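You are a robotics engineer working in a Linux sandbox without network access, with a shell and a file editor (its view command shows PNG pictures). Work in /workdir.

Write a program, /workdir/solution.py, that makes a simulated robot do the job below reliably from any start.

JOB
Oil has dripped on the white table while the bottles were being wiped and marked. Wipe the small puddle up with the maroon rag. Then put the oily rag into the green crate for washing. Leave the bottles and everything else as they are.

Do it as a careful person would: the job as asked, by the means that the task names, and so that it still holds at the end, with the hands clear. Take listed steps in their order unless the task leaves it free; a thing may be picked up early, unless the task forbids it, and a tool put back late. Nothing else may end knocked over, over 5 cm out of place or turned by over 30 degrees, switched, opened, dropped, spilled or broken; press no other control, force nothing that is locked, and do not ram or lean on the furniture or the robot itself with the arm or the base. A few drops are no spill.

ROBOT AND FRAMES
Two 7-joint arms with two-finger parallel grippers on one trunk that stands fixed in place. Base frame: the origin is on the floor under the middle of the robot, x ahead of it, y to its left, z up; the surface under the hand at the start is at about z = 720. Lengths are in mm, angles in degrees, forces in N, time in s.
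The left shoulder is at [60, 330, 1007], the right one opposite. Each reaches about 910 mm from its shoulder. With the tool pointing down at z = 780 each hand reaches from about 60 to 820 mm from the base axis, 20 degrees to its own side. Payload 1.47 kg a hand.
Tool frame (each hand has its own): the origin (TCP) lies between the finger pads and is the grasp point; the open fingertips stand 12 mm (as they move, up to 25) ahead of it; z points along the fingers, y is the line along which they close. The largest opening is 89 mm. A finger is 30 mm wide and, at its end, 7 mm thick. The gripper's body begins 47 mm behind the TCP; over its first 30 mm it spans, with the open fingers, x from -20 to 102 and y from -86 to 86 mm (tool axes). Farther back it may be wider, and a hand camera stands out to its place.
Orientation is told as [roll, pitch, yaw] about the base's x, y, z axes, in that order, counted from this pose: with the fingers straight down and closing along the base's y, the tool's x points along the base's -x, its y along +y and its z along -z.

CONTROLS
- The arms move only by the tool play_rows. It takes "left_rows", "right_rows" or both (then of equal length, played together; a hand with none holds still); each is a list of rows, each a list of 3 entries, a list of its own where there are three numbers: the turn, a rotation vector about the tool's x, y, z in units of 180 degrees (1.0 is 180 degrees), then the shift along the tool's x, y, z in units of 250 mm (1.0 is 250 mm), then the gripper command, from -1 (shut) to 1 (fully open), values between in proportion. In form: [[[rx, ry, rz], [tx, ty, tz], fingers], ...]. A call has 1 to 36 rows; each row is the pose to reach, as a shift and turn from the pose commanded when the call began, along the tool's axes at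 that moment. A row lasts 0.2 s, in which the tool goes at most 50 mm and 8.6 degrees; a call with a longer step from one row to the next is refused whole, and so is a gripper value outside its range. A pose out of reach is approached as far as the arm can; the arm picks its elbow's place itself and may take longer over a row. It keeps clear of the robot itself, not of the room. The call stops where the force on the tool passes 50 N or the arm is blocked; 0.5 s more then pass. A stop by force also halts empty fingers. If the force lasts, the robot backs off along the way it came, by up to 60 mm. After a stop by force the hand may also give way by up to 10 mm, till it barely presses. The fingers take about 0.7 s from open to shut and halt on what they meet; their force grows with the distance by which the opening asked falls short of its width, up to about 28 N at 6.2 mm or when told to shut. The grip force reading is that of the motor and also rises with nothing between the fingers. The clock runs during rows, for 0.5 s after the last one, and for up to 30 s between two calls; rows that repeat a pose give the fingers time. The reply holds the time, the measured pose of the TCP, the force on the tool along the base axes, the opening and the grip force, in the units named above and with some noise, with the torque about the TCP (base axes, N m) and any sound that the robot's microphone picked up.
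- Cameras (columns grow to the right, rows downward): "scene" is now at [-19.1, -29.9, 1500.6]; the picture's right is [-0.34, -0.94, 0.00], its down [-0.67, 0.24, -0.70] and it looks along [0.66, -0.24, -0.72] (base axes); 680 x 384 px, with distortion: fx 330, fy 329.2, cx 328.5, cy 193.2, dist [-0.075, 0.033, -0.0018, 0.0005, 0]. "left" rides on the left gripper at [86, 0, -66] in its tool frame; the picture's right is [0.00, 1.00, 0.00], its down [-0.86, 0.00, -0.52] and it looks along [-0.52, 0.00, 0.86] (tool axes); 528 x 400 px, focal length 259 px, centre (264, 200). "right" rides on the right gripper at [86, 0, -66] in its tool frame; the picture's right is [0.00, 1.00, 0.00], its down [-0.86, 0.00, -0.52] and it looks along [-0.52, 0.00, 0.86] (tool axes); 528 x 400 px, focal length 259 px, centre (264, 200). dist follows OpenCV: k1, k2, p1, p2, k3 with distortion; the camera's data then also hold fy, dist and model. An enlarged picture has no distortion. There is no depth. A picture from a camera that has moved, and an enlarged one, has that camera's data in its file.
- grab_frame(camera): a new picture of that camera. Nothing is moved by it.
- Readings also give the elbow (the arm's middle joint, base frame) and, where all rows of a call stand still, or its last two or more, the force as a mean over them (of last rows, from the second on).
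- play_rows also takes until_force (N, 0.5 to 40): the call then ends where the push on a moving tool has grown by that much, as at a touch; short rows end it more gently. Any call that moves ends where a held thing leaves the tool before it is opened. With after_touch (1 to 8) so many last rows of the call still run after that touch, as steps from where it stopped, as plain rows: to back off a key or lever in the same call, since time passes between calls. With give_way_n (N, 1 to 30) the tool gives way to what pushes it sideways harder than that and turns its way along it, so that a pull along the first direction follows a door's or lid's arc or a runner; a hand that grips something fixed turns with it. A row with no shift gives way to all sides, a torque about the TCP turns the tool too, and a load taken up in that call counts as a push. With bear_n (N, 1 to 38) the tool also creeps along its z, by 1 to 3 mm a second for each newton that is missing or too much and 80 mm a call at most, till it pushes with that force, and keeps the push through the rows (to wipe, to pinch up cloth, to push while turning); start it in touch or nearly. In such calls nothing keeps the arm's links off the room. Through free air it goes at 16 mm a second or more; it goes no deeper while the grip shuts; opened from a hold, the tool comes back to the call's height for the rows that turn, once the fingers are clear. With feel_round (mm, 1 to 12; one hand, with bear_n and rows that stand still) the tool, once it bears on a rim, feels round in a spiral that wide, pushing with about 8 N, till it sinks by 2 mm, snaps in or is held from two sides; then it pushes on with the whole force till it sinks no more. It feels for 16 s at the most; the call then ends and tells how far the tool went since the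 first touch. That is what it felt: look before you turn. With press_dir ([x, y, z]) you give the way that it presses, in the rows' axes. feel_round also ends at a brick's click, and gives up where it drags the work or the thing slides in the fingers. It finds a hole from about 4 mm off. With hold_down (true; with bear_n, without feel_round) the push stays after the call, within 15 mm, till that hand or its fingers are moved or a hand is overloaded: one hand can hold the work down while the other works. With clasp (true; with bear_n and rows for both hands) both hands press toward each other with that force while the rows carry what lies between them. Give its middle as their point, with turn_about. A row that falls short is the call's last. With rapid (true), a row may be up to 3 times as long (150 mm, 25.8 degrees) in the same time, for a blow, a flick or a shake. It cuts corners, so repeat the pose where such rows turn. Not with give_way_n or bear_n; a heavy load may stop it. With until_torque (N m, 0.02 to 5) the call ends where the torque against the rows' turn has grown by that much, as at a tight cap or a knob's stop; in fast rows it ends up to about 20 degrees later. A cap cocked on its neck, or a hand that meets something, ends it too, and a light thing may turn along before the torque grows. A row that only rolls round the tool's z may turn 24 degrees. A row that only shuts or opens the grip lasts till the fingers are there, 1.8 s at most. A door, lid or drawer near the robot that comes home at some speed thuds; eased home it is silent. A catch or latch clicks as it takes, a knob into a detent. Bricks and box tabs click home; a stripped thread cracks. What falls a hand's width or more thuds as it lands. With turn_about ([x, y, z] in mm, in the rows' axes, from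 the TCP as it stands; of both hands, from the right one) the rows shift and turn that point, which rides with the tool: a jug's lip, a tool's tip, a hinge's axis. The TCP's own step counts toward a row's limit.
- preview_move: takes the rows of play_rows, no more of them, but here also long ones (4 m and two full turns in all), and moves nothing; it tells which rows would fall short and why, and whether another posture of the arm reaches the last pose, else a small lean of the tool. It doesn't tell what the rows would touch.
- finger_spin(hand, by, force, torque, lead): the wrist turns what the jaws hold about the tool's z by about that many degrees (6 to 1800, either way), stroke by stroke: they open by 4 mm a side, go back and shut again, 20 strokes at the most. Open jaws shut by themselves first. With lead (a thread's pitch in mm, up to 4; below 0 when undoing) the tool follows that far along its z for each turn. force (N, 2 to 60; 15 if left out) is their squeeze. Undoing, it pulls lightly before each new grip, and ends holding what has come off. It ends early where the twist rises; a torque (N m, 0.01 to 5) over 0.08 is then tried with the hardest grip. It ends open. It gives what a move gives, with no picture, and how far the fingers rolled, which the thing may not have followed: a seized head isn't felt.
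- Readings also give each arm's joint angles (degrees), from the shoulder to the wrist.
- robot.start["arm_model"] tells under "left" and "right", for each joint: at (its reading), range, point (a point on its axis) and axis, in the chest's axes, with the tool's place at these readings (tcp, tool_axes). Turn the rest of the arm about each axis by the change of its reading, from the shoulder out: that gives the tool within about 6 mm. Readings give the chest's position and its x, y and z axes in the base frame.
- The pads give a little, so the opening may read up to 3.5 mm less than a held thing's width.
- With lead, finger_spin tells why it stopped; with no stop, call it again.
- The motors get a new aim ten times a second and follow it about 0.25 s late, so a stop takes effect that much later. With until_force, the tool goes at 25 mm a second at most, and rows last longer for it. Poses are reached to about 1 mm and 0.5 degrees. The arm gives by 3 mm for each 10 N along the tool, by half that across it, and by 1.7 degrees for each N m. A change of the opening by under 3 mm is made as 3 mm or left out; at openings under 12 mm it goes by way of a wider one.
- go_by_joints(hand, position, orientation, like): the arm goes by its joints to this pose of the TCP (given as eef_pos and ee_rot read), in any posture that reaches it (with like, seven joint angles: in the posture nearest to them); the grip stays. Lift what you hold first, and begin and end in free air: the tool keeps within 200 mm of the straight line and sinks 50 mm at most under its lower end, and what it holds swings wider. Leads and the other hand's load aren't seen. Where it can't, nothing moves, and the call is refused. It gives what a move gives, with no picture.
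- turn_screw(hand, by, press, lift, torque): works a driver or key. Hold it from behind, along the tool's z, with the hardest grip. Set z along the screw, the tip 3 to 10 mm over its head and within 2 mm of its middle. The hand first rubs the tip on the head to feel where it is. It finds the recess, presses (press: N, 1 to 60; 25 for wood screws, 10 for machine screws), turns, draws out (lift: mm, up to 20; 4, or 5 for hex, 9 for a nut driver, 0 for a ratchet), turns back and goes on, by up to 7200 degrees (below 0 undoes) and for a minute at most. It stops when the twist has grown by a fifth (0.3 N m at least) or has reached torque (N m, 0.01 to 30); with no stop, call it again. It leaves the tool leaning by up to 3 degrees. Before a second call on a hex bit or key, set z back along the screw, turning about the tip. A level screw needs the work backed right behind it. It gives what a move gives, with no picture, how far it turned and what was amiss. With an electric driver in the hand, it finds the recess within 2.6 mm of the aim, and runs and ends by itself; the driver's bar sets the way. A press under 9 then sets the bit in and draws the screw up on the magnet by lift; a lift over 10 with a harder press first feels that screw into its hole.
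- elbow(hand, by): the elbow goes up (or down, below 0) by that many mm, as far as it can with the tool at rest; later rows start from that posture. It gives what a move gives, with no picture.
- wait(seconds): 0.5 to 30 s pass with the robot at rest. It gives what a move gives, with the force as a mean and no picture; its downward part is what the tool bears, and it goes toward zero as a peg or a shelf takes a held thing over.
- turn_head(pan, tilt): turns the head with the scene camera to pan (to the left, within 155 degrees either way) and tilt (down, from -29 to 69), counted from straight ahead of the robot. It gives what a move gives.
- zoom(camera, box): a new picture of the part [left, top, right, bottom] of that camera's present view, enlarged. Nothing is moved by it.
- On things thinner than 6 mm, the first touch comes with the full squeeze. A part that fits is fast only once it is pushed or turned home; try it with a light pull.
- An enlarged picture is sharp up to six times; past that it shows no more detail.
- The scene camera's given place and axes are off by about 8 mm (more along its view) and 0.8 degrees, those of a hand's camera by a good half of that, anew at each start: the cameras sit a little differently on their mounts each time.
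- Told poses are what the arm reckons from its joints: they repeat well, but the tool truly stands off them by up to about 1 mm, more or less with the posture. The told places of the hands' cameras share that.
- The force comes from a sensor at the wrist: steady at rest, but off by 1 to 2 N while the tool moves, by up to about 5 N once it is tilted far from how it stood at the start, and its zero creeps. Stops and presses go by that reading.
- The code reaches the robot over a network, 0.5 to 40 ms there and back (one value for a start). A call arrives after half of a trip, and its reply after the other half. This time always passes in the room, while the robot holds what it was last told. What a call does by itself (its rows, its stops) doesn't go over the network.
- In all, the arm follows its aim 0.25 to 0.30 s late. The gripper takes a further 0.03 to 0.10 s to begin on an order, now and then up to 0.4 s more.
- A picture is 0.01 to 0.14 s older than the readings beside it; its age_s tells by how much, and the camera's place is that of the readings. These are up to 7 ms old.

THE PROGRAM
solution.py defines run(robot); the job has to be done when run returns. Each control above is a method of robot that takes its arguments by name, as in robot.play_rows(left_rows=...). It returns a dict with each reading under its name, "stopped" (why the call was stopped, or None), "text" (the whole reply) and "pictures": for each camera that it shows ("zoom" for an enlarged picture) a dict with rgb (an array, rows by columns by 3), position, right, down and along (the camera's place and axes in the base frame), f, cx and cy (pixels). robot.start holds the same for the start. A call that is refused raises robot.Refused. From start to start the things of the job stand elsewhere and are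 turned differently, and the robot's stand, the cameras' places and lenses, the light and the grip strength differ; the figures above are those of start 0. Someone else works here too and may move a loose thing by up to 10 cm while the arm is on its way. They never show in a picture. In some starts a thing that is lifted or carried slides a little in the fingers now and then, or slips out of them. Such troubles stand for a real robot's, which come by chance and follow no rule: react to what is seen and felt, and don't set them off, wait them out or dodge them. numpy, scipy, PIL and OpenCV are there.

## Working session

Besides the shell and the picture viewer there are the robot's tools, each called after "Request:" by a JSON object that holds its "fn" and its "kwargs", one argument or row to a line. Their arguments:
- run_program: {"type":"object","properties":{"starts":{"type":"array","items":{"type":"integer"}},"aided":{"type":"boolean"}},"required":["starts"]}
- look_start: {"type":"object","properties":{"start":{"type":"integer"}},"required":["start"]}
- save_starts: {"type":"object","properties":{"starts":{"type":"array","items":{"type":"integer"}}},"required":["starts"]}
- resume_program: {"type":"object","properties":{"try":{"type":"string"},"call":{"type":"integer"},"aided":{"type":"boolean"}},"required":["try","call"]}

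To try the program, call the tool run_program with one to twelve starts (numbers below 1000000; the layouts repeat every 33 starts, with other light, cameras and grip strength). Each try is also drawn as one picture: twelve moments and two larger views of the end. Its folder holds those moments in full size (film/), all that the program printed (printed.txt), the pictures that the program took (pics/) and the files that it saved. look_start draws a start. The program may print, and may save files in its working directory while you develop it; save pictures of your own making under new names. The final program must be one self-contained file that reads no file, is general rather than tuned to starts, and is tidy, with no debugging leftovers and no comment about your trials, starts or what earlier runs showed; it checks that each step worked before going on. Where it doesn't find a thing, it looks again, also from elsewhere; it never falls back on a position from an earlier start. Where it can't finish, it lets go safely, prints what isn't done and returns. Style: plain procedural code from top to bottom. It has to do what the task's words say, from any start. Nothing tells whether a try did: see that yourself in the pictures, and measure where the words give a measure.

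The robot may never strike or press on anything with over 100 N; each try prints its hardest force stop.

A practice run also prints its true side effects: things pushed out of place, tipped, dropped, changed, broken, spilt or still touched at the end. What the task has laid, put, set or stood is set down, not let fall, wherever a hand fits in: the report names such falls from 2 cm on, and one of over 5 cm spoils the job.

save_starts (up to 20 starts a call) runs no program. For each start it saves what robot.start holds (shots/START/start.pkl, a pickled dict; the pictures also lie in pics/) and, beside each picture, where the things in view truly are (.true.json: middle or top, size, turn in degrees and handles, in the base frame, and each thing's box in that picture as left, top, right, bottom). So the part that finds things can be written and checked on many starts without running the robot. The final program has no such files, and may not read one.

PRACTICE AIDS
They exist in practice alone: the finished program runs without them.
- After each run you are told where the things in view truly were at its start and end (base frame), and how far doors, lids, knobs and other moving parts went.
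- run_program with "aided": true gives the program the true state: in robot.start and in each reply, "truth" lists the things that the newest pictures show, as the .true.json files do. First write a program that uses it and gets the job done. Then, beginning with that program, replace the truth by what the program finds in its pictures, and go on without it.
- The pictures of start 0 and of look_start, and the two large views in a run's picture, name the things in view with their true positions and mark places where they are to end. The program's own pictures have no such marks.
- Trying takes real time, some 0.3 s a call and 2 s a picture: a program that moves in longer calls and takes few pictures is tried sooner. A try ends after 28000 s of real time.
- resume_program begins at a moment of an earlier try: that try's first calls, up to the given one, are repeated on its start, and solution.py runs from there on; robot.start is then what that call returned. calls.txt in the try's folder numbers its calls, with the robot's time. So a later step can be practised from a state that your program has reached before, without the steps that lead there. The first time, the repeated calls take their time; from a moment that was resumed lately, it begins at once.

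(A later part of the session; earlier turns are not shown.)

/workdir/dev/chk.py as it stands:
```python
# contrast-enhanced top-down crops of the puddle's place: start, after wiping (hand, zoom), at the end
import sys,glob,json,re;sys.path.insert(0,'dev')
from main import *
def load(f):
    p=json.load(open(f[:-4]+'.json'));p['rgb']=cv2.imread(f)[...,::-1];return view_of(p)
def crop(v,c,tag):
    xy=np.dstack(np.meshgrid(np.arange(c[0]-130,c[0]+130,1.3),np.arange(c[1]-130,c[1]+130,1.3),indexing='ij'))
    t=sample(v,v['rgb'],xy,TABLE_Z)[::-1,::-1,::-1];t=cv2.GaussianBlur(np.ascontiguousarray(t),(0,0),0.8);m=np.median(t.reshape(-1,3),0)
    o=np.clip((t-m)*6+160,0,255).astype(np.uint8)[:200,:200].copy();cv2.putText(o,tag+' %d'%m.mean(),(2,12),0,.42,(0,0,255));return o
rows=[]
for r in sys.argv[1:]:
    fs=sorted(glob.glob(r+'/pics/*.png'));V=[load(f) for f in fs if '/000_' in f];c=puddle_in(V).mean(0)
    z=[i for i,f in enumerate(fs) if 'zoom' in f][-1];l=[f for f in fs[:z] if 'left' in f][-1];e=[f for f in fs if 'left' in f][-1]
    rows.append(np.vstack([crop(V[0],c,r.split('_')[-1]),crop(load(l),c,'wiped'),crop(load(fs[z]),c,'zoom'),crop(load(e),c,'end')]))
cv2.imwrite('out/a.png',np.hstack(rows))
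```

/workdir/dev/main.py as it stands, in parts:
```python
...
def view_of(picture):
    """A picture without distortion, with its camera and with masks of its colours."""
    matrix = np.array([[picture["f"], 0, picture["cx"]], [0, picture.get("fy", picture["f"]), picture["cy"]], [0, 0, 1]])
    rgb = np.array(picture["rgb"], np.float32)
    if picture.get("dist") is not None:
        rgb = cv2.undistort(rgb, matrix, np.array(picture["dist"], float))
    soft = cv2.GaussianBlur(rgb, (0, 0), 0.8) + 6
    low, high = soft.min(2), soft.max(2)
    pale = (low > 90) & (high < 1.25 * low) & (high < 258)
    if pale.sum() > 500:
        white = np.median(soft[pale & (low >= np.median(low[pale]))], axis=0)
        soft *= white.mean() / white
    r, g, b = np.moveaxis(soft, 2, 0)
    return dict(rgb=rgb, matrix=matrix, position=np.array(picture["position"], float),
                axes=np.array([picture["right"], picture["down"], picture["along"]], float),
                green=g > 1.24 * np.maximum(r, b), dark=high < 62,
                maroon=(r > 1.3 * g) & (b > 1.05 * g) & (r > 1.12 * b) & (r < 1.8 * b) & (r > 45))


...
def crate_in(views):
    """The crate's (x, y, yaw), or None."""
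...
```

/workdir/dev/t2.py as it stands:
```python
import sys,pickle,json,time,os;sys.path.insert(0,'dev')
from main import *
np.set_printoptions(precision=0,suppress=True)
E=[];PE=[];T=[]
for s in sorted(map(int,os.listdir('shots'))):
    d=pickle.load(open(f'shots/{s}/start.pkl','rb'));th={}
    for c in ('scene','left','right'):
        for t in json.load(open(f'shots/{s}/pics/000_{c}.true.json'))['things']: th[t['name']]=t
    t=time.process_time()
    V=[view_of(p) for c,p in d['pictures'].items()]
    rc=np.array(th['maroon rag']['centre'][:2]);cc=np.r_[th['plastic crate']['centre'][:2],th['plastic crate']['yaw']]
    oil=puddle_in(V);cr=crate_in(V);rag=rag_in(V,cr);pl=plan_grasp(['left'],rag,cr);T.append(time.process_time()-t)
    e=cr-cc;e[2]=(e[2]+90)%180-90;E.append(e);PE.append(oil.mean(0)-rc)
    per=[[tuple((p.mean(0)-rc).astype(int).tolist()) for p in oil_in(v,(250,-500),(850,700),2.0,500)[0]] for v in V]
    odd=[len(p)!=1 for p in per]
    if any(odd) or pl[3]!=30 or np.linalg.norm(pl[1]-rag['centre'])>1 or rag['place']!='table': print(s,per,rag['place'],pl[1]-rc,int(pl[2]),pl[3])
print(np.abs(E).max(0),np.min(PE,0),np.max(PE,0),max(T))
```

Request:
{"fn": "run_program", "kwargs": {
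  "starts": [1,3,4,5,6,7,9,12,13,14,15,16]
}}

```text
start 1: the program ran to its end; ended at 95 s after 49 calls; force stops 0; side effects: none; picture: runs/009_start1/film.png
truly, at the start (base frame, mm): maroon rag middle [817.0, 79.0, 731.0], its own corners [[777.0, 218.0, 721.0], [701.0, -7.0, 727.0], [876.0, -18.0, 724.0], [911.0, 130.0, 725.0]], 63% lying open; plastic crate middle [528.0, -396.0, 805.0], turned -127.0 degrees
truly, at the end (base frame, mm): maroon rag middle [536.0, -379.0, 749.0], its own corners [[489.0, -347.0, 744.0], [503.0, -338.0, 741.0], [495.0, -362.0, 733.0], [461.0, -343.0, 733.0]], 20% lying open; plastic crate middle [528.0, -396.0, 805.0], turned -127.0 degrees
truly, parts that move: near sanitiser bottle press disc turns from 0 (shut) to 22 (open) degrees: 14 at the start, 14 to 14 on the way, 14 at the end; first oil bottle press disc turns from 0 (shut) to 22 (open) degrees: 0 at the start, 0 to 0 on the way, 0 at the end; second oil bottle press disc turns from 0 (shut) to 22 (open) degrees: 0 at the start, 0 to 0 on the way, 0 at the end; fourth oil bottle press disc turns from 0 (shut) to 22 (open) degrees: 0 at the start, 0 to 0 on the way, 0 at the end; third oil bottle press disc turns from 0 (shut) to 22 (open) degrees: 0 at the start, 0 to 0 on the way, 0 at the end
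The oil is wiped up and the rag lies in the crate.

start 3: the program ran to its end; ended at 94 s after 48 calls; force stops 0; side effects: none; picture: runs/009_start3/film.png
truly, at the start (base frame, mm): maroon rag middle [717.0, 130.0, 731.0], its own corners [[677.0, 268.0, 721.0], [601.0, 43.0, 727.0], [776.0, 32.0, 724.0], [811.0, 180.0, 725.0]], 63% lying open; plastic crate middle [518.0, -276.0, 805.0], turned -104.0 degrees
truly, at the end (base frame, mm): maroon rag middle [498.0, -287.0, 751.0], its own corners [[468.0, -263.0, 777.0], [486.0, -284.0, 744.0], [427.0, -249.0, 742.0], [454.0, -250.0, 737.0]], 17% lying open; plastic crate middle [518.0, -276.0, 805.0], turned -105.0 degrees; white cap middle [862.0, 222.0, 868.0], turned -52.0 degrees; blue marker cap middle [770.0, 310.0, 731.0], turned -109.0 degrees
truly, parts that move: near sanitiser bottle press disc turns from 0 (shut) to 22 (open) degrees: 14 at the start, 14 to 14 on the way, 14 at the end; first oil bottle press disc turns from 0 (shut) to 22 (open) degrees: 0 at the start, 0 to 0 on the way, 0 at the end; second oil bottle press disc turns from 0 (shut) to 22 (open) degrees: 0 at the start, 0 to 0 on the way, 0 at the end; fourth oil bottle press disc turns from 0 (shut) to 22 (open) degrees: 0 at the start, 0 to 0 on the way, 0 at the end; third oil bottle press disc turns from 0 (shut) to 22 (open) degrees: 0 at the start, 0 to 0 on the way, 0 at the end
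The oil is wiped up and the rag lies in the crate.

start 4: the program ran to its end; ended at 92 s after 48 calls; force stops 0; side effects: none; picture: runs/009_start4/film.png
truly, at the start (base frame, mm): maroon rag middle [767.0, 79.0, 731.0], its own corners [[727.0, 218.0, 721.0], [651.0, -7.0, 727.0], [826.0, -18.0, 724.0], [861.0, 130.0, 725.0]], 63% lying open; plastic crate middle [625.0, -446.0, 805.0], turned 136.0 degrees
truly, at the end (base frame, mm): maroon rag middle [625.0, -448.0, 757.0], its own corners [[583.0, -398.0, 743.0], [581.0, -439.0, 753.0], [592.0, -445.0, 733.0], [601.0, -399.0, 733.0]], 14% lying open; plastic crate middle [625.0, -446.0, 805.0], turned 136.0 degrees
truly, parts that move: near sanitiser bottle press disc turns from 0 (shut) to 22 (open) degrees: 14 at the start, 14 to 14 on the way, 14 at the end; first oil bottle press disc turns from 0 (shut) to 22 (open) degrees: 0 at the start, 0 to 0 on the way, 0 at the end; second oil bottle press disc turns from 0 (shut) to 22 (open) degrees: 0 at the start, 0 to 0 on the way, 0 at the end; fourth oil bottle press disc turns from 0 (shut) to 22 (open) degrees: 0 at the start, 0 to 0 on the way, 0 at the end; third oil bottle press disc turns from 0 (shut) to 22 (open) degrees: 0 at the start, 0 to 0 on the way, 0 at the end
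The oil is wiped up and the rag lies in the crate.

start 5: the program ran to its end; ended at 96 s after 49 calls; force stops 0; side effects: none; picture: runs/009_start5/film.png
truly, at the start (base frame, mm): maroon rag middle [767.0, 79.0, 731.0], its own corners [[727.0, 218.0, 721.0], [651.0, -7.0, 727.0], [826.0, -18.0, 724.0], [861.0, 130.0, 725.0]], 63% lying open; plastic crate middle [568.0, -418.0, 805.0], turned -166.0 degrees
truly, at the end (base frame, mm): maroon rag middle [559.0, -404.0, 748.0], its own corners [[503.0, -392.0, 738.0], [535.0, -384.0, 738.0], [499.0, -439.0, 733.0], [508.0, -406.0, 733.0]], 20% lying open; plastic crate middle [568.0, -418.0, 805.0], turned -166.0 degrees
truly, parts that move: near sanitiser bottle press disc turns from 0 (shut) to 22 (open) degrees: 14 at the start, 14 to 14 on the way, 14 at the end; first oil bottle press disc turns from 0 (shut) to 22 (open) degrees: 0 at the start, 0 to 0 on the way, 0 at the end; second oil bottle press disc turns from 0 (shut) to 22 (open) degrees: 0 at the start, 0 to 0 on the way, 0 at the end; fourth oil bottle press disc turns from 0 (shut) to 22 (open) degrees: 0 at the start, 0 to 0 on the way, 0 at the end; third oil bottle press disc turns from 0 (shut) to 22 (open) degrees: 0 at the start, 0 to 0 on the way, 0 at the end
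The oil is wiped up and the rag lies in the crate.

start 6: the program ran to its end; ended at 94 s after 49 calls; force stops 0; side effects: none; picture: runs/009_start6/film.png
truly, at the start (base frame, mm): maroon rag middle [767.0, 29.0, 731.0], its own corners [[727.0, 168.0, 721.0], [651.0, -57.0, 727.0], [826.0, -68.0, 724.0], [861.0, 80.0, 725.0]], 63% lying open; plastic crate middle [578.0, -370.0, 805.0], turned 83.0 degrees
truly, at the end (base frame, mm): maroon rag middle [569.0, -374.0, 747.0], its own corners [[547.0, -336.0, 737.0], [529.0, -389.0, 741.0], [503.0, -365.0, 734.0], [497.0, -370.0, 735.0]], 17% lying open; plastic crate middle [578.0, -370.0, 805.0], turned 83.0 degrees
truly, parts that move: near sanitiser bottle press disc turns from 0 (shut) to 22 (open) degrees: 14 at the start, 14 to 14 on the way, 14 at the end; first oil bottle press disc turns from 0 (shut) to 22 (open) degrees: 0 at the start, 0 to 0 on the way, 0 at the end; second oil bottle press disc turns from 0 (shut) to 22 (open) degrees: 0 at the start, 0 to 0 on the way, 0 at the end; fourth oil bottle press disc turns from 0 (shut) to 22 (open) degrees: 0 at the start, 0 to 0 on the way, 0 at the end; third oil bottle press disc turns from 0 (shut) to 22 (open) degrees: 0 at the start, 0 to 0 on the way, 0 at the end; eighth oil bottle press disc turns from 0 (shut) to 22 (open) degrees: 0 at the start, 0 to 0 on the way, 0 at the end
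The oil is wiped up and the rag lies in the crate.

start 7: the program ran to its end; ended at 93 s after 49 calls; force stops 0; side effects: none; picture: runs/009_start7/film.png
truly, at the start (base frame, mm): maroon rag middle [817.0, 79.0, 731.0], its own corners [[777.0, 218.0, 721.0], [701.0, -7.0, 727.0], [876.0, -18.0, 724.0], [911.0, 130.0, 725.0]], 63% lying open; plastic crate middle [560.0, -229.0, 805.0], turned 8.0 degrees
truly, at the end (base frame, mm): maroon rag middle [565.0, -245.0, 745.0], its own corners [[507.0, -266.0, 737.0], [532.0, -286.0, 735.0], [503.0, -282.0, 733.0], [509.0, -244.0, 733.0]], 21% lying open; plastic crate middle [560.0, -229.0, 805.0], turned 8.0 degrees
truly, parts that move: near sanitiser bottle press disc turns from 0 (shut) to 22 (open) degrees: 14 at the start, 14 to 14 on the way, 14 at the end; first oil bottle press disc turns from 0 (shut) to 22 (open) degrees: 0 at the start, 0 to 0 on the way, 0 at the end; second oil bottle press disc turns from 0 (shut) to 22 (open) degrees: 0 at the start, 0 to 0 on the way, 0 at the end; fourth oil bottle press disc turns from 0 (shut) to 22 (open) degrees: 0 at the start, 0 to 0 on the way, 0 at the end; third oil bottle press disc turns from 0 (shut) to 22 (open) degrees: 0 at the start, 0 to 0 on the way, 0 at the end
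The oil is wiped up and the rag lies in the crate.

start 9: the program ran to its end; ended at 97 s after 57 calls; force stops 0; side effects: none; picture: runs/009_start9/film.png
truly, at the start (base frame, mm): maroon rag middle [817.0, 129.0, 731.0], its own corners [[777.0, 268.0, 721.0], [701.0, 43.0, 727.0], [876.0, 32.0, 724.0], [911.0, 180.0, 725.0]], 63% lying open; plastic crate middle [482.0, -361.0, 805.0], turned -81.0 degrees
truly, at the end (base frame, mm): maroon rag middle [466.0, -392.0, 746.0], its own corners [[423.0, -356.0, 743.0], [426.0, -419.0, 733.0], [397.0, -401.0, 733.0], [399.0, -389.0, 733.0]], 21% lying open; plastic crate middle [482.0, -361.0, 805.0], turned -81.0 degrees
truly, parts that move: near sanitiser bottle press disc turns from 0 (shut) to 22 (open) degrees: 14 at the start, 14 to 14 on the way, 14 at the end; first oil bottle press disc turns from 0 (shut) to 22 (open) degrees: 0 at the start, 0 to 0 on the way, 0 at the end; second oil bottle press disc turns from 0 (shut) to 22 (open) degrees: 0 at the start, 0 to 0 on the way, 0 at the end; fourth oil bottle press disc turns from 0 (shut) to 22 (open) degrees: 0 at the start, 0 to 0 on the way, 0 at the end; third oil bottle press disc turns from 0 (shut) to 22 (open) degrees: 0 at the start, 0 to 0 on the way, 0 at the end
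The oil is wiped up and the rag lies in the crate.

start 12: the program ran to its end; ended at 96 s after 49 calls; force stops 0; side effects: none; picture: runs/009_start12/film.png
truly, at the start (base frame, mm): maroon rag middle [767.0, 79.0, 731.0], its own corners [[727.0, 218.0, 721.0], [651.0, -7.0, 727.0], [826.0, -18.0, 724.0], [861.0, 130.0, 725.0]], 63% lying open; plastic crate middle [497.0, -307.0, 805.0], turned -122.0 degrees
truly, at the end (base frame, mm): maroon rag middle [516.0, -297.0, 751.0], its own corners [[461.0, -257.0, 735.0], [471.0, -302.0, 748.0], [478.0, -292.0, 733.0], [459.0, -293.0, 733.0]], 16% lying open; plastic crate middle [497.0, -307.0, 805.0], turned -122.0 degrees
truly, parts that move: near sanitiser bottle press disc turns from 0 (shut) to 22 (open) degrees: 14 at the start, 14 to 14 on the way, 14 at the end; first oil bottle press disc turns from 0 (shut) to 22 (open) degrees: 0 at the start, 0 to 0 on the way, 0 at the end; second oil bottle press disc turns from 0 (shut) to 22 (open) degrees: 0 at the start, 0 to 0 on the way, 0 at the end; fourth oil bottle press disc turns from 0 (shut) to 22 (open) degrees: 0 at the start, 0 to 0 on the way, 0 at the end; third oil bottle press disc turns from 0 (shut) to 22 (open) degrees: 0 at the start, 0 to 0 on the way, 0 at the end
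The oil is wiped up and the rag lies in the crate.

start 13: the program ran to its end; ended at 94 s after 49 calls; force stops 0; side effects: none; picture: runs/009_start13/film.png
truly, at the start (base frame, mm): maroon rag middle [767.0, 129.0, 731.0], its own corners [[727.0, 268.0, 721.0], [651.0, 43.0, 727.0], [826.0, 32.0, 724.0], [861.0, 180.0, 725.0]], 63% lying open; plastic crate middle [582.0, -344.0, 805.0], turned 164.0 degrees
truly, at the end (base frame, mm): maroon rag middle [572.0, -355.0, 751.0], its own corners [[544.0, -316.0, 763.0], [550.0, -364.0, 733.0], [501.0, -327.0, 733.0], [566.0, -307.0, 735.0]], 19% lying open; plastic crate middle [582.0, -344.0, 805.0], turned 164.0 degrees
truly, parts that move: near sanitiser bottle press disc turns from 0 (shut) to 22 (open) degrees: 14 at the start, 14 to 14 on the way, 14 at the end; first oil bottle press disc turns from 0 (shut) to 22 (open) degrees: 0 at the start, 0 to 0 on the way, 0 at the end; second oil bottle press disc turns from 0 (shut) to 22 (open) degrees: 0 at the start, 0 to 0 on the way, 0 at the end; fourth oil bottle press disc turns from 0 (shut) to 22 (open) degrees: 0 at the start, 0 to 0 on the way, 0 at the end; third oil bottle press disc turns from 0 (shut) to 22 (open) degrees: 0 at the start, 0 to 0 on the way, 0 at the end
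The oil is wiped up and the rag lies in the crate.

start 14: the program ran to its end; ended at 90 s after 48 calls; force stops 0; side effects: none; picture: runs/009_start14/film.png
truly, at the start (base frame, mm): maroon rag middle [717.0, 29.0, 731.0], its own corners [[677.0, 168.0, 721.0], [601.0, -57.0, 727.0], [776.0, -68.0, 724.0], [811.0, 80.0, 725.0]], 63% lying open; plastic crate middle [520.0, -512.0, 805.0], turned 177.0 degrees
truly, at the end (base frame, mm): maroon rag middle [506.0, -527.0, 750.0], its own corners [[425.0, -532.0, 733.0], [464.0, -555.0, 733.0], [491.0, -500.0, 733.0], [453.0, -520.0, 733.0]], 19% lying open; plastic crate middle [520.0, -512.0, 805.0], turned 177.0 degrees; near sanitiser bottle press disc middle [861.0, 122.0, 882.0], turned to 14.0 degrees (shut 0.0, open 22.0); white cap middle [858.0, -198.0, 868.0], turned -86.0 degrees; white cap middle [862.0, 121.0, 868.0], turned -52.0 degrees
truly, parts that move: near sanitiser bottle press disc turns from 0 (shut) to 22 (open) degrees: 14 at the start, 14 to 14 on the way, 14 at the end; first oil bottle press disc turns from 0 (shut) to 22 (open) degrees: 0 at the start, 0 to 0 on the way, 0 at the end; second oil bottle press disc turns from 0 (shut) to 22 (open) degrees: 0 at the start, 0 to 0 on the way, 0 at the end; fourth oil bottle press disc turns from 0 (shut) to 22 (open) degrees: 0 at the start, 0 to 0 on the way, 0 at the end; third oil bottle press disc turns from 0 (shut) to 22 (open) degrees: 0 at the start, 0 to 0 on the way, 0 at the end
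The oil is wiped up and the rag lies in the crate.

start 15: the program ran to its end; ended at 92 s after 49 calls; force stops 0; side effects: none; picture: runs/009_start15/film.png
truly, at the start (base frame, mm): maroon rag middle [817.0, 79.0, 731.0], its own corners [[777.0, 218.0, 721.0], [701.0, -7.0, 727.0], [876.0, -18.0, 724.0], [911.0, 130.0, 725.0]], 63% lying open; plastic crate middle [525.0, -314.0, 805.0], turned 166.0 degrees
truly, at the end (base frame, mm): maroon rag middle [523.0, -307.0, 751.0], its own corners [[481.0, -271.0, 750.0], [485.0, -334.0, 762.0], [457.0, -317.0, 734.0], [494.0, -276.0, 733.0]], 15% lying open; plastic crate middle [525.0, -314.0, 805.0], turned 166.0 degrees
truly, parts that move: near sanitiser bottle press disc turns from 0 (shut) to 22 (open) degrees: 14 at the start, 14 to 14 on the way, 14 at the end; first oil bottle press disc turns from 0 (shut) to 22 (open) degrees: 0 at the start, 0 to 0 on the way, 0 at the end; second oil bottle press disc turns from 0 (shut) to 22 (open) degrees: 0 at the start, 0 to 0 on the way, 0 at the end; fourth oil bottle press disc turns from 0 (shut) to 22 (open) degrees: 0 at the start, 0 to 0 on the way, 0 at the end; third oil bottle press disc turns from 0 (shut) to 22 (open) degrees: 0 at the start, 0 to 0 on the way, 0 at the end
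The oil is wiped up and the rag lies in the crate.

start 16: the program ran to its end; ended at 95 s after 49 calls; force stops 0; side effects: none; picture: runs/009_start16/film.png
truly, at the start (base frame, mm): maroon rag middle [817.0, 79.0, 731.0], its own corners [[777.0, 218.0, 721.0], [701.0, -7.0, 727.0], [876.0, -18.0, 724.0], [911.0, 130.0, 725.0]], 63% lying open; plastic crate middle [540.0, -308.0, 805.0], turned -68.0 degrees
truly, at the end (base frame, mm): maroon rag middle [545.0, -336.0, 748.0], its own corners [[505.0, -313.0, 743.0], [505.0, -354.0, 749.0], [487.0, -374.0, 733.0], [475.0, -345.0, 733.0]], 20% lying open; plastic crate middle [540.0, -308.0, 805.0], turned -68.0 degrees
truly, parts that move: near sanitiser bottle press disc turns from 0 (shut) to 22 (open) degrees: 14 at the start, 14 to 14 on the way, 14 at the end; first oil bottle press disc turns from 0 (shut) to 22 (open) degrees: 0 at the start, 0 to 0 on the way, 0 at the end; second oil bottle press disc turns from 0 (shut) to 22 (open) degrees: 0 at the start, 0 to 0 on the way, 0 at the end; fourth oil bottle press disc turns from 0 (shut) to 22 (open) degrees: 0 at the start, 0 to 0 on the way, 0 at the end; third oil bottle press disc turns from 0 (shut) to 22 (open) degrees: 0 at the start, 0 to 0 on the way, 0 at the end
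The oil is wiped up and the rag lies in the crate.
```

```bash
cd /workdir; python dev/chk.py runs/009_start{1,3,4,5,6,7,9,12,13,14,15,16}; python -c "
import cv2;i=cv2.imread('out/a.png');import numpy as np;cv2.imwrite('out/a.png',cv2.resize(i[:600],None,fx=.8,fy=.8,interpolation=cv2.INTER_AREA))"; head -32 runs/009_start9/log.txt | cut -c1-170; grep -h "set_grip" runs/009_*/log.txt | grep -E "pick_up|hand_over/set_grip r" | sed 's/.* g //' | cut -d' ' -f1 | tr '\n' ' '; grep -h -v -E "TOUCH|^ " runs/009_*/log.txt | grep -E "stop|short|\['" | cut -c1-300
```

```text
    puddle_in (array([597., 300.]), 845)
    crate_in [ 478. -366.   99.]
    rag_in ('table', array([798., 128.]))
    plan_grasp ('left', array([798., 128.]), -15, 30)
1 3.9 pick_up/swing l [ 725.  148. 1000.] [ -0.  30. 165.] F [-0.  0.  0.] g 88.8 q [16. 22. -0. 94. -0. 34.  0.] ez 1258  
    crate_in [ 479. -363.   98.]
    rag_in ('table', array([811., 129.]))
    plan_grasp ('left', array([811., 129.]), -14, 30)
5 6.8 pick_up/glide l [811. 129. 790.] [  0.  30. 165.] F [-0.  0. -0.] g 88.8 q [15. 57.  0. 72.  0. 21. -1.] ez 1122  
    rag_in ('table', array([821., 127.]))
7 9.9 pick_up/touch_down/glide l [812. 128. 740.] [  0.  30. 165.] F [-0. -0.  1.] g 88.8 q [15. 63.  0. 69.  0. 17. -0.] ez 1090 stopped in row 5 TOUCH th 
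8 15.5 pick_up/set_grip l [816. 129. 750.] [ -0.  31. 165.] F [ 0.  2. 10.] g 4.0 q [15. 63. -0. 70.  0. 17. -0.] ez 1094  
9 18.2 pick_up/glide l [766. 140. 940.] [  0.  30. 165.] F [-0.  0.  0.] g 4.0 q [15. 34.  0. 86.  0. 30. -0.] ez 1221  
10 21.5 wipe/glide l [539. 256. 790.] [  0.  -0. 177.] F [ 0. -0. -0.] g 4.0 q [ 11.  19.  -2. 125.   2.  36.   4.] ez 1267  
11 24.0 wipe/touch_down/glide l [539. 256. 752.] [  0.  -0. 177.] F [0. 0. 2.] g 4.0 q [ 11.  24.  -2. 125.   2.  31.   4.] ez 1252 stopped in row 4 TOUCH th 
12 31.8 wipe/glide l [596. 342. 750.] [  0.  -0. 177.] F [-2.  0.  6.] g 4.0 q [  1.  32.  -3. 112.   2.  36.  -6.] ez 1229  
13 32.9 wipe/glide l [656. 341. 750.] [  0.  -0. 177.] F [-2.  0.  5.] g 4.0 q [ 1. 41. -2. 96.  2. 43. -6.] ez 1195  
14 40.7 wipe/glide l [633. 348. 750.] [ -0.   0. 177.] F [-1.  2.  5.] g 4.0 q [  0.  37.  -2. 103.   2.  40.  -6.] ez 1209  
15 42.4 wipe/glide l [631. 233. 750.] [  0.  -0. 177.] F [-0.  3.  7.] g 4.0 q [ 10.  38.  -1. 101.   1.  41.   5.] ez 1205  
17 47.8 g/oil_left/glide l [487. 467. 947.] [   0.   20. -162.] F [-0.  0. -0.] g 4.0 q [  9. -16. -27. 142. -13.  33.  10.] ez 1300  
    oil_left (0, '')
21 50.0 hand_over/swing l [ 520.  220. 1150.] [  -0.    0. -130.] F [-0.  0. -0.] g 4.0 q [20.  1. -6. 85. -0. 93. 64.] ez 1299  
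22 55.5 hand_over/swing r [ 437.  120. 1075.] [159.  90.  29.] F [0. 0. 0.] g 88.8 q [115.  67. -92. 138. -12. -72.  73.] ez 1123  
23 57.4 hand_over/glide r [ 513.  214. 1074.] [  -1.   90. -131.] F [0. 1. 0.] g 88.8 q [100.  69. -84. 111. -10. -59.  76.] ez 1106  
24 59.8 hand_over/set_grip r [ 513.  213. 1074.] [  -9.   90. -139.] F [0. 0. 0.] g 4.3 q [100.  69. -84. 111. -10. -59.  75.] ez 1106  
25 60.9 hand_over/set_grip l [ 520.  220. 1150.] [  -0.    0. -130.] F [-0.  0. -0.] g 57.6 q [20.  2. -6. 85.  0. 94. 64.] ez 1298  
26 62.9 hand_over/glide l [ 520.  351. 1205.] [   0.    0. -130.] F [-0.  0.  0.] g 57.6 q [ 10.   3. -13.  73.   1. 103.  47.] ez 1296  
28 68.8 set_down/swing r [ 455. -367. 1140.] [   0.    0. -172.] F [0. 0. 0.] g 4.3 q [ -5. -14.  -0. 104.  -0.  91. -13.] ez 1304  
    crate_in None
32 70.7 set_down/swing r [ 455. -367. 1140.] [   0.    0. -172.] F [0. 0. 0.] g 4.3 q [ -5. -14.  -0. 104.  -0.  91. -13.] ez 1304  
    crate_in None
36 72.7 set_down/swing r [ 455. -366. 1140.] [   0.    0. -172.] F [0. 0. 0.] g 4.3 q [ -5. -14.  -0. 104.  -0.  91. -13.] ez 1304  
4.1 2.7 4.4 4.0 4.4 3.5 3.8 3.2 4.3 3.6 3.9 3.2 5.2 3.3 3.6 4.0 4.4 4.0 4.8 4.3 4.4 4.1 4.0 4.3 
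```

View /workdir/out/a.png

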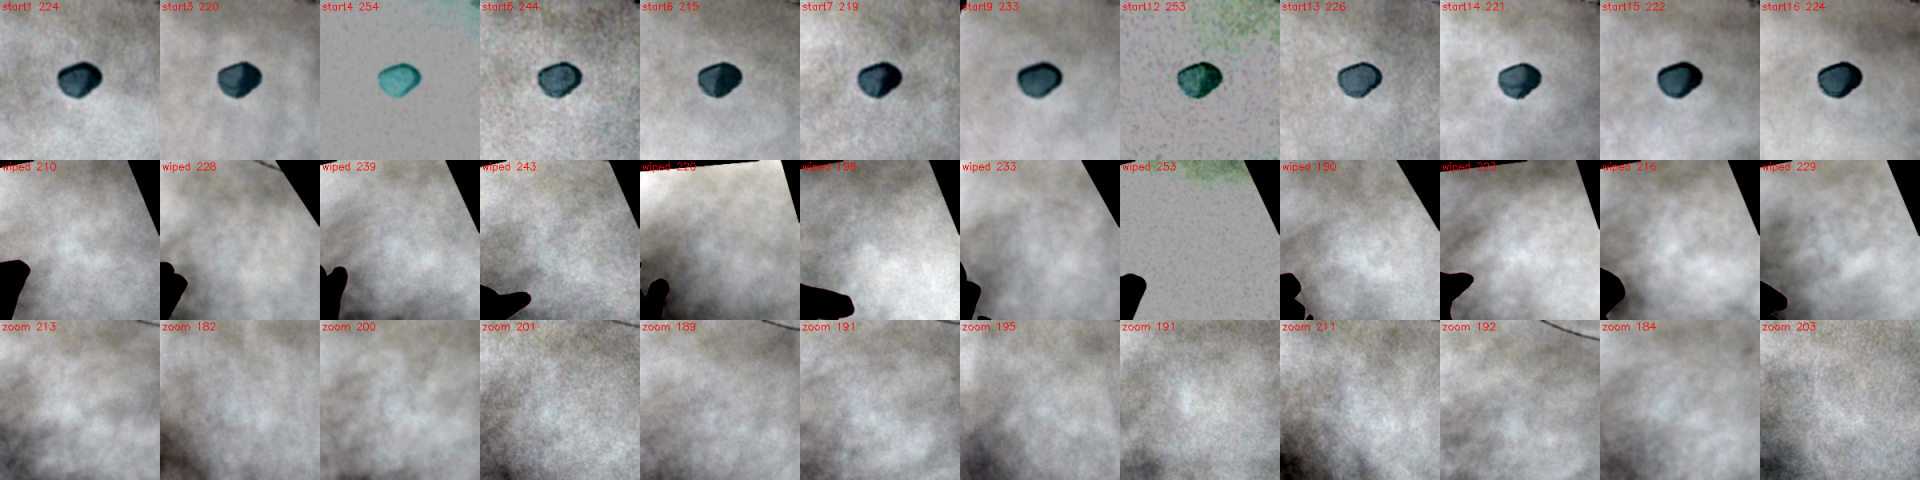

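```bash
cd /workdir; ls runs/009_start9/pics/*.png | tr '\n' ' ' | sed 's#runs/009_start9/pics/##g'; cat > dev/t4.py <<'E'
import sys,glob,json,re;sys.path.insert(0,'dev')
from main import *
def load(f):
    p=json.load(open(f[:-4]+'.json'));p['rgb']=cv2.imread(f)[...,::-1];return view_of(p)
ims=[]
for f in sys.argv[1:]:
    v=load(f);a=v['rgb'][...,::-1].astype(np.uint8);b=a//2;b[v['green']]=(0,255,0);b[v['maroon']]=(255,0,255)
    ims.append(np.vstack([cv2.resize(i,(400,280)) for i in(a,b)]))
cv2.imwrite('out/a.png',np.hstack(ims))
E
python dev/t4.py $(ls runs/009_start9/pics/*.png | awk -F/ '$4>"030" && $4<"046"' | head -4)
```

```text
000_left.png 000_right.png 000_scene.png 002_left.png 003_scene.png 004_right.png 006_left.png 024_left.png 025_scene.png 026_zoom.png 038_right.png 039_scene.png 042_right.png 043_scene.png 046_right.png 047_scene.png 049_right.png 050_scene.png 062_left.png 063_right.png 064_scene.png 066_left.png 067_right.png 068_scene.png 
```

View /workdir/out/a.png

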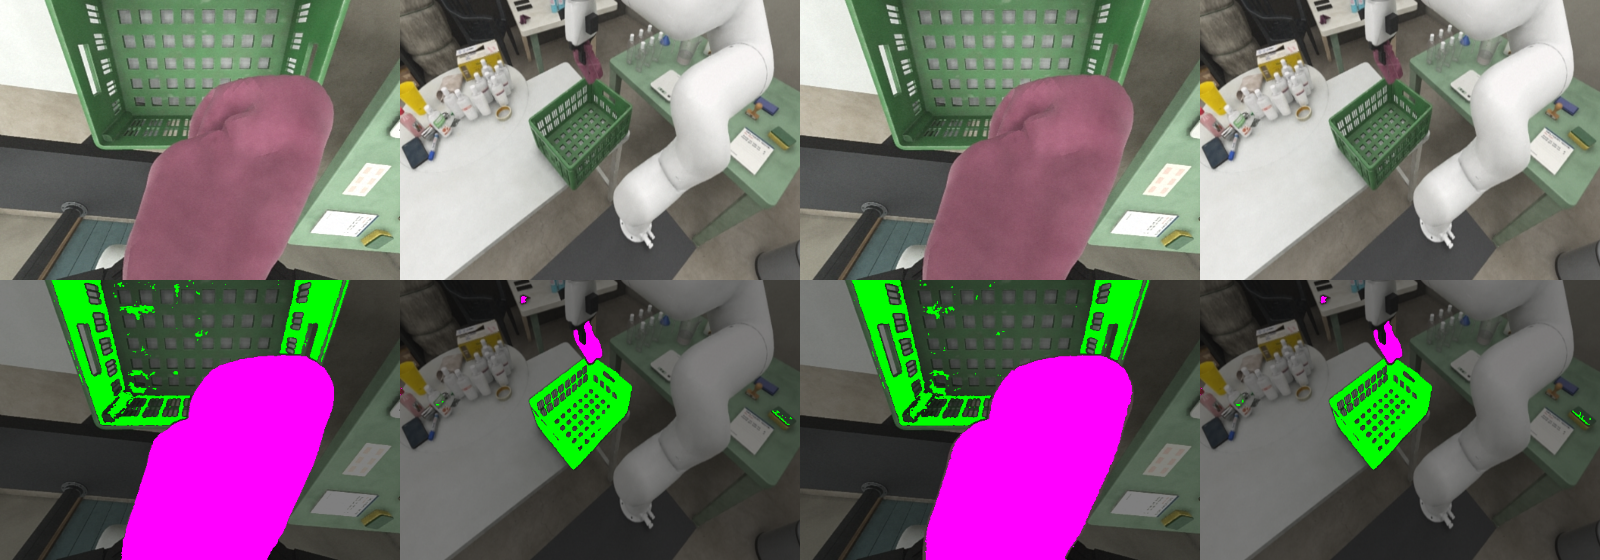

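```bash
cd /workdir; python - <<'E'
import cv2,numpy as np
rgb=cv2.imread('runs/009_start9/pics/038_right.png')[...,::-1].astype(np.float32)
soft=cv2.GaussianBlur(rgb,(0,0),.8)+6;low,high=soft.min(2),soft.max(2);pale=(low>90)&(high<1.25*low)&(high<258)
print('white used:',np.median(soft[pale&(low>=np.median(low[pale]))],axis=0),'crate floor',soft[60,280],soft[100,250])
s=open('dev/main.py').read()
s=s.replace('''    pale = (low > 90) & (high < 1.25 * low) & (high < 258)
    if pale.sum() > 500:
        white = np.median(soft[pale & (low >= np.median(low[pale]))], axis=0)
''','''    pale = (low > 90) & (high < 1.2 * low) & (soft[..., 1] < 1.05 * soft[..., ::2].max(2))
    if pale.sum() > 500:
        white = np.median(soft[pale & (low >= np.percentile(low[pale], 40))], axis=0)
''')
s=s.replace('''green=g > 1.24 * np.maximum(r, b)''','''green=g > 1.22 * np.maximum(r, b)''')
open('dev/main.py','w').write(s)
E
cat > dev/t3.py <<'E'
import sys,glob,json,re;sys.path.insert(0,'dev')
from main import *
import main
np.set_printoptions(precision=0,suppress=True)
def load(f):
    p=json.load(open(f[:-4]+'.json'));p['rgb']=cv2.imread(f)[...,::-1];return view_of(p)
best=[0];om=optimize.minimize
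def mm(*a,**k):
    r=om(*a,**k);best[0]=min(best[0],r.fun);return r
optimize.minimize=mm
E={k:[] for k in('hand','scene','both')}
for r in sys.argv[1:]:
    s=int(r.split('start')[-1])%33
    t=[t for t in json.load(open(f'shots/{s}/pics/000_scene.true.json'))['things'] if 'crate' in t['name']][0];cc=np.r_[t['centre'][:2],t['yaw']]
    fs=sorted(glob.glob(r+'/pics/*.png'));z=[i for i,f in enumerate(fs) if 'zoom' in f][-1]
    def er(V):
        best[0]=0;c=crate_in(V)
        if c is None: return np.array([999,999,0,best[0]*100])
        e=c-cc;e[2]=(e[2]+90)%180-90;return np.r_[e,best[0]*100]
    for i in range(z,len(fs)-1):
        if 'right' in fs[i] and 'scene' in fs[i+1]:
            a,b=load(fs[i]),load(fs[i+1]);o=dict(hand=er([a]),scene=er([b]),both=er([a,b]))
            for k in o:E[k].append(o[k])
            if np.hypot(*o['both'][:2])>22 or o['both'][3]>-82 or np.hypot(*o['hand'][:2])>45: print(s,fs[i][-13:],o)
for k in E:
    e=np.array(E[k]);print(k,np.percentile(np.hypot(e[:,0],e[:,1]),[50,90,100]),np.abs(e[:,2]).max(),e[:,3].max())
E
python dev/t3.py runs/008_* runs/009_*; python dev/t2.py
```

```text
white used: [179.80998 201.05165 173.31058] crate floor [168.48842 174.2925  167.89218] [132.21373 173.64029 130.44147]
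14 037_right.png {'hand': array([ 54.,  -7.,  -0., -91.]), 'scene': array([ -2.,  16.,  -1., -97.]), 'both': array([ -4.,  -2.,   0., -91.])}
14 040_right.png {'hand': array([-63.,   0.,  -0., -93.]), 'scene': array([ -3.,  17.,  -1., -94.]), 'both': array([ -6.,   4.,   2., -91.])}
7 041_right.png {'hand': array([-85., -14.,  -1., -92.]), 'scene': array([  9.,  11.,  -0., -96.]), 'both': array([  6.,   3.,   1., -93.])}
hand [ 8. 25. 87.] 11.651910105222328 -85.36353919116664
scene [13. 24. 34.] 2.0779457319436005 -93.70569734746823
both [ 8. 15. 20.] 2.9937886596301553 -89.31253414639286
14 [[(-220, 188)], [], [(-221, 169)]] table [-18.   6.] -24 30
144 [[(-193, 172)], [], [(-217, 159)]] table [-12.  -9.] -20 30
[10. 12.  1.] [-225.  158.] [-208.  181.] 0.5846818339999995
```

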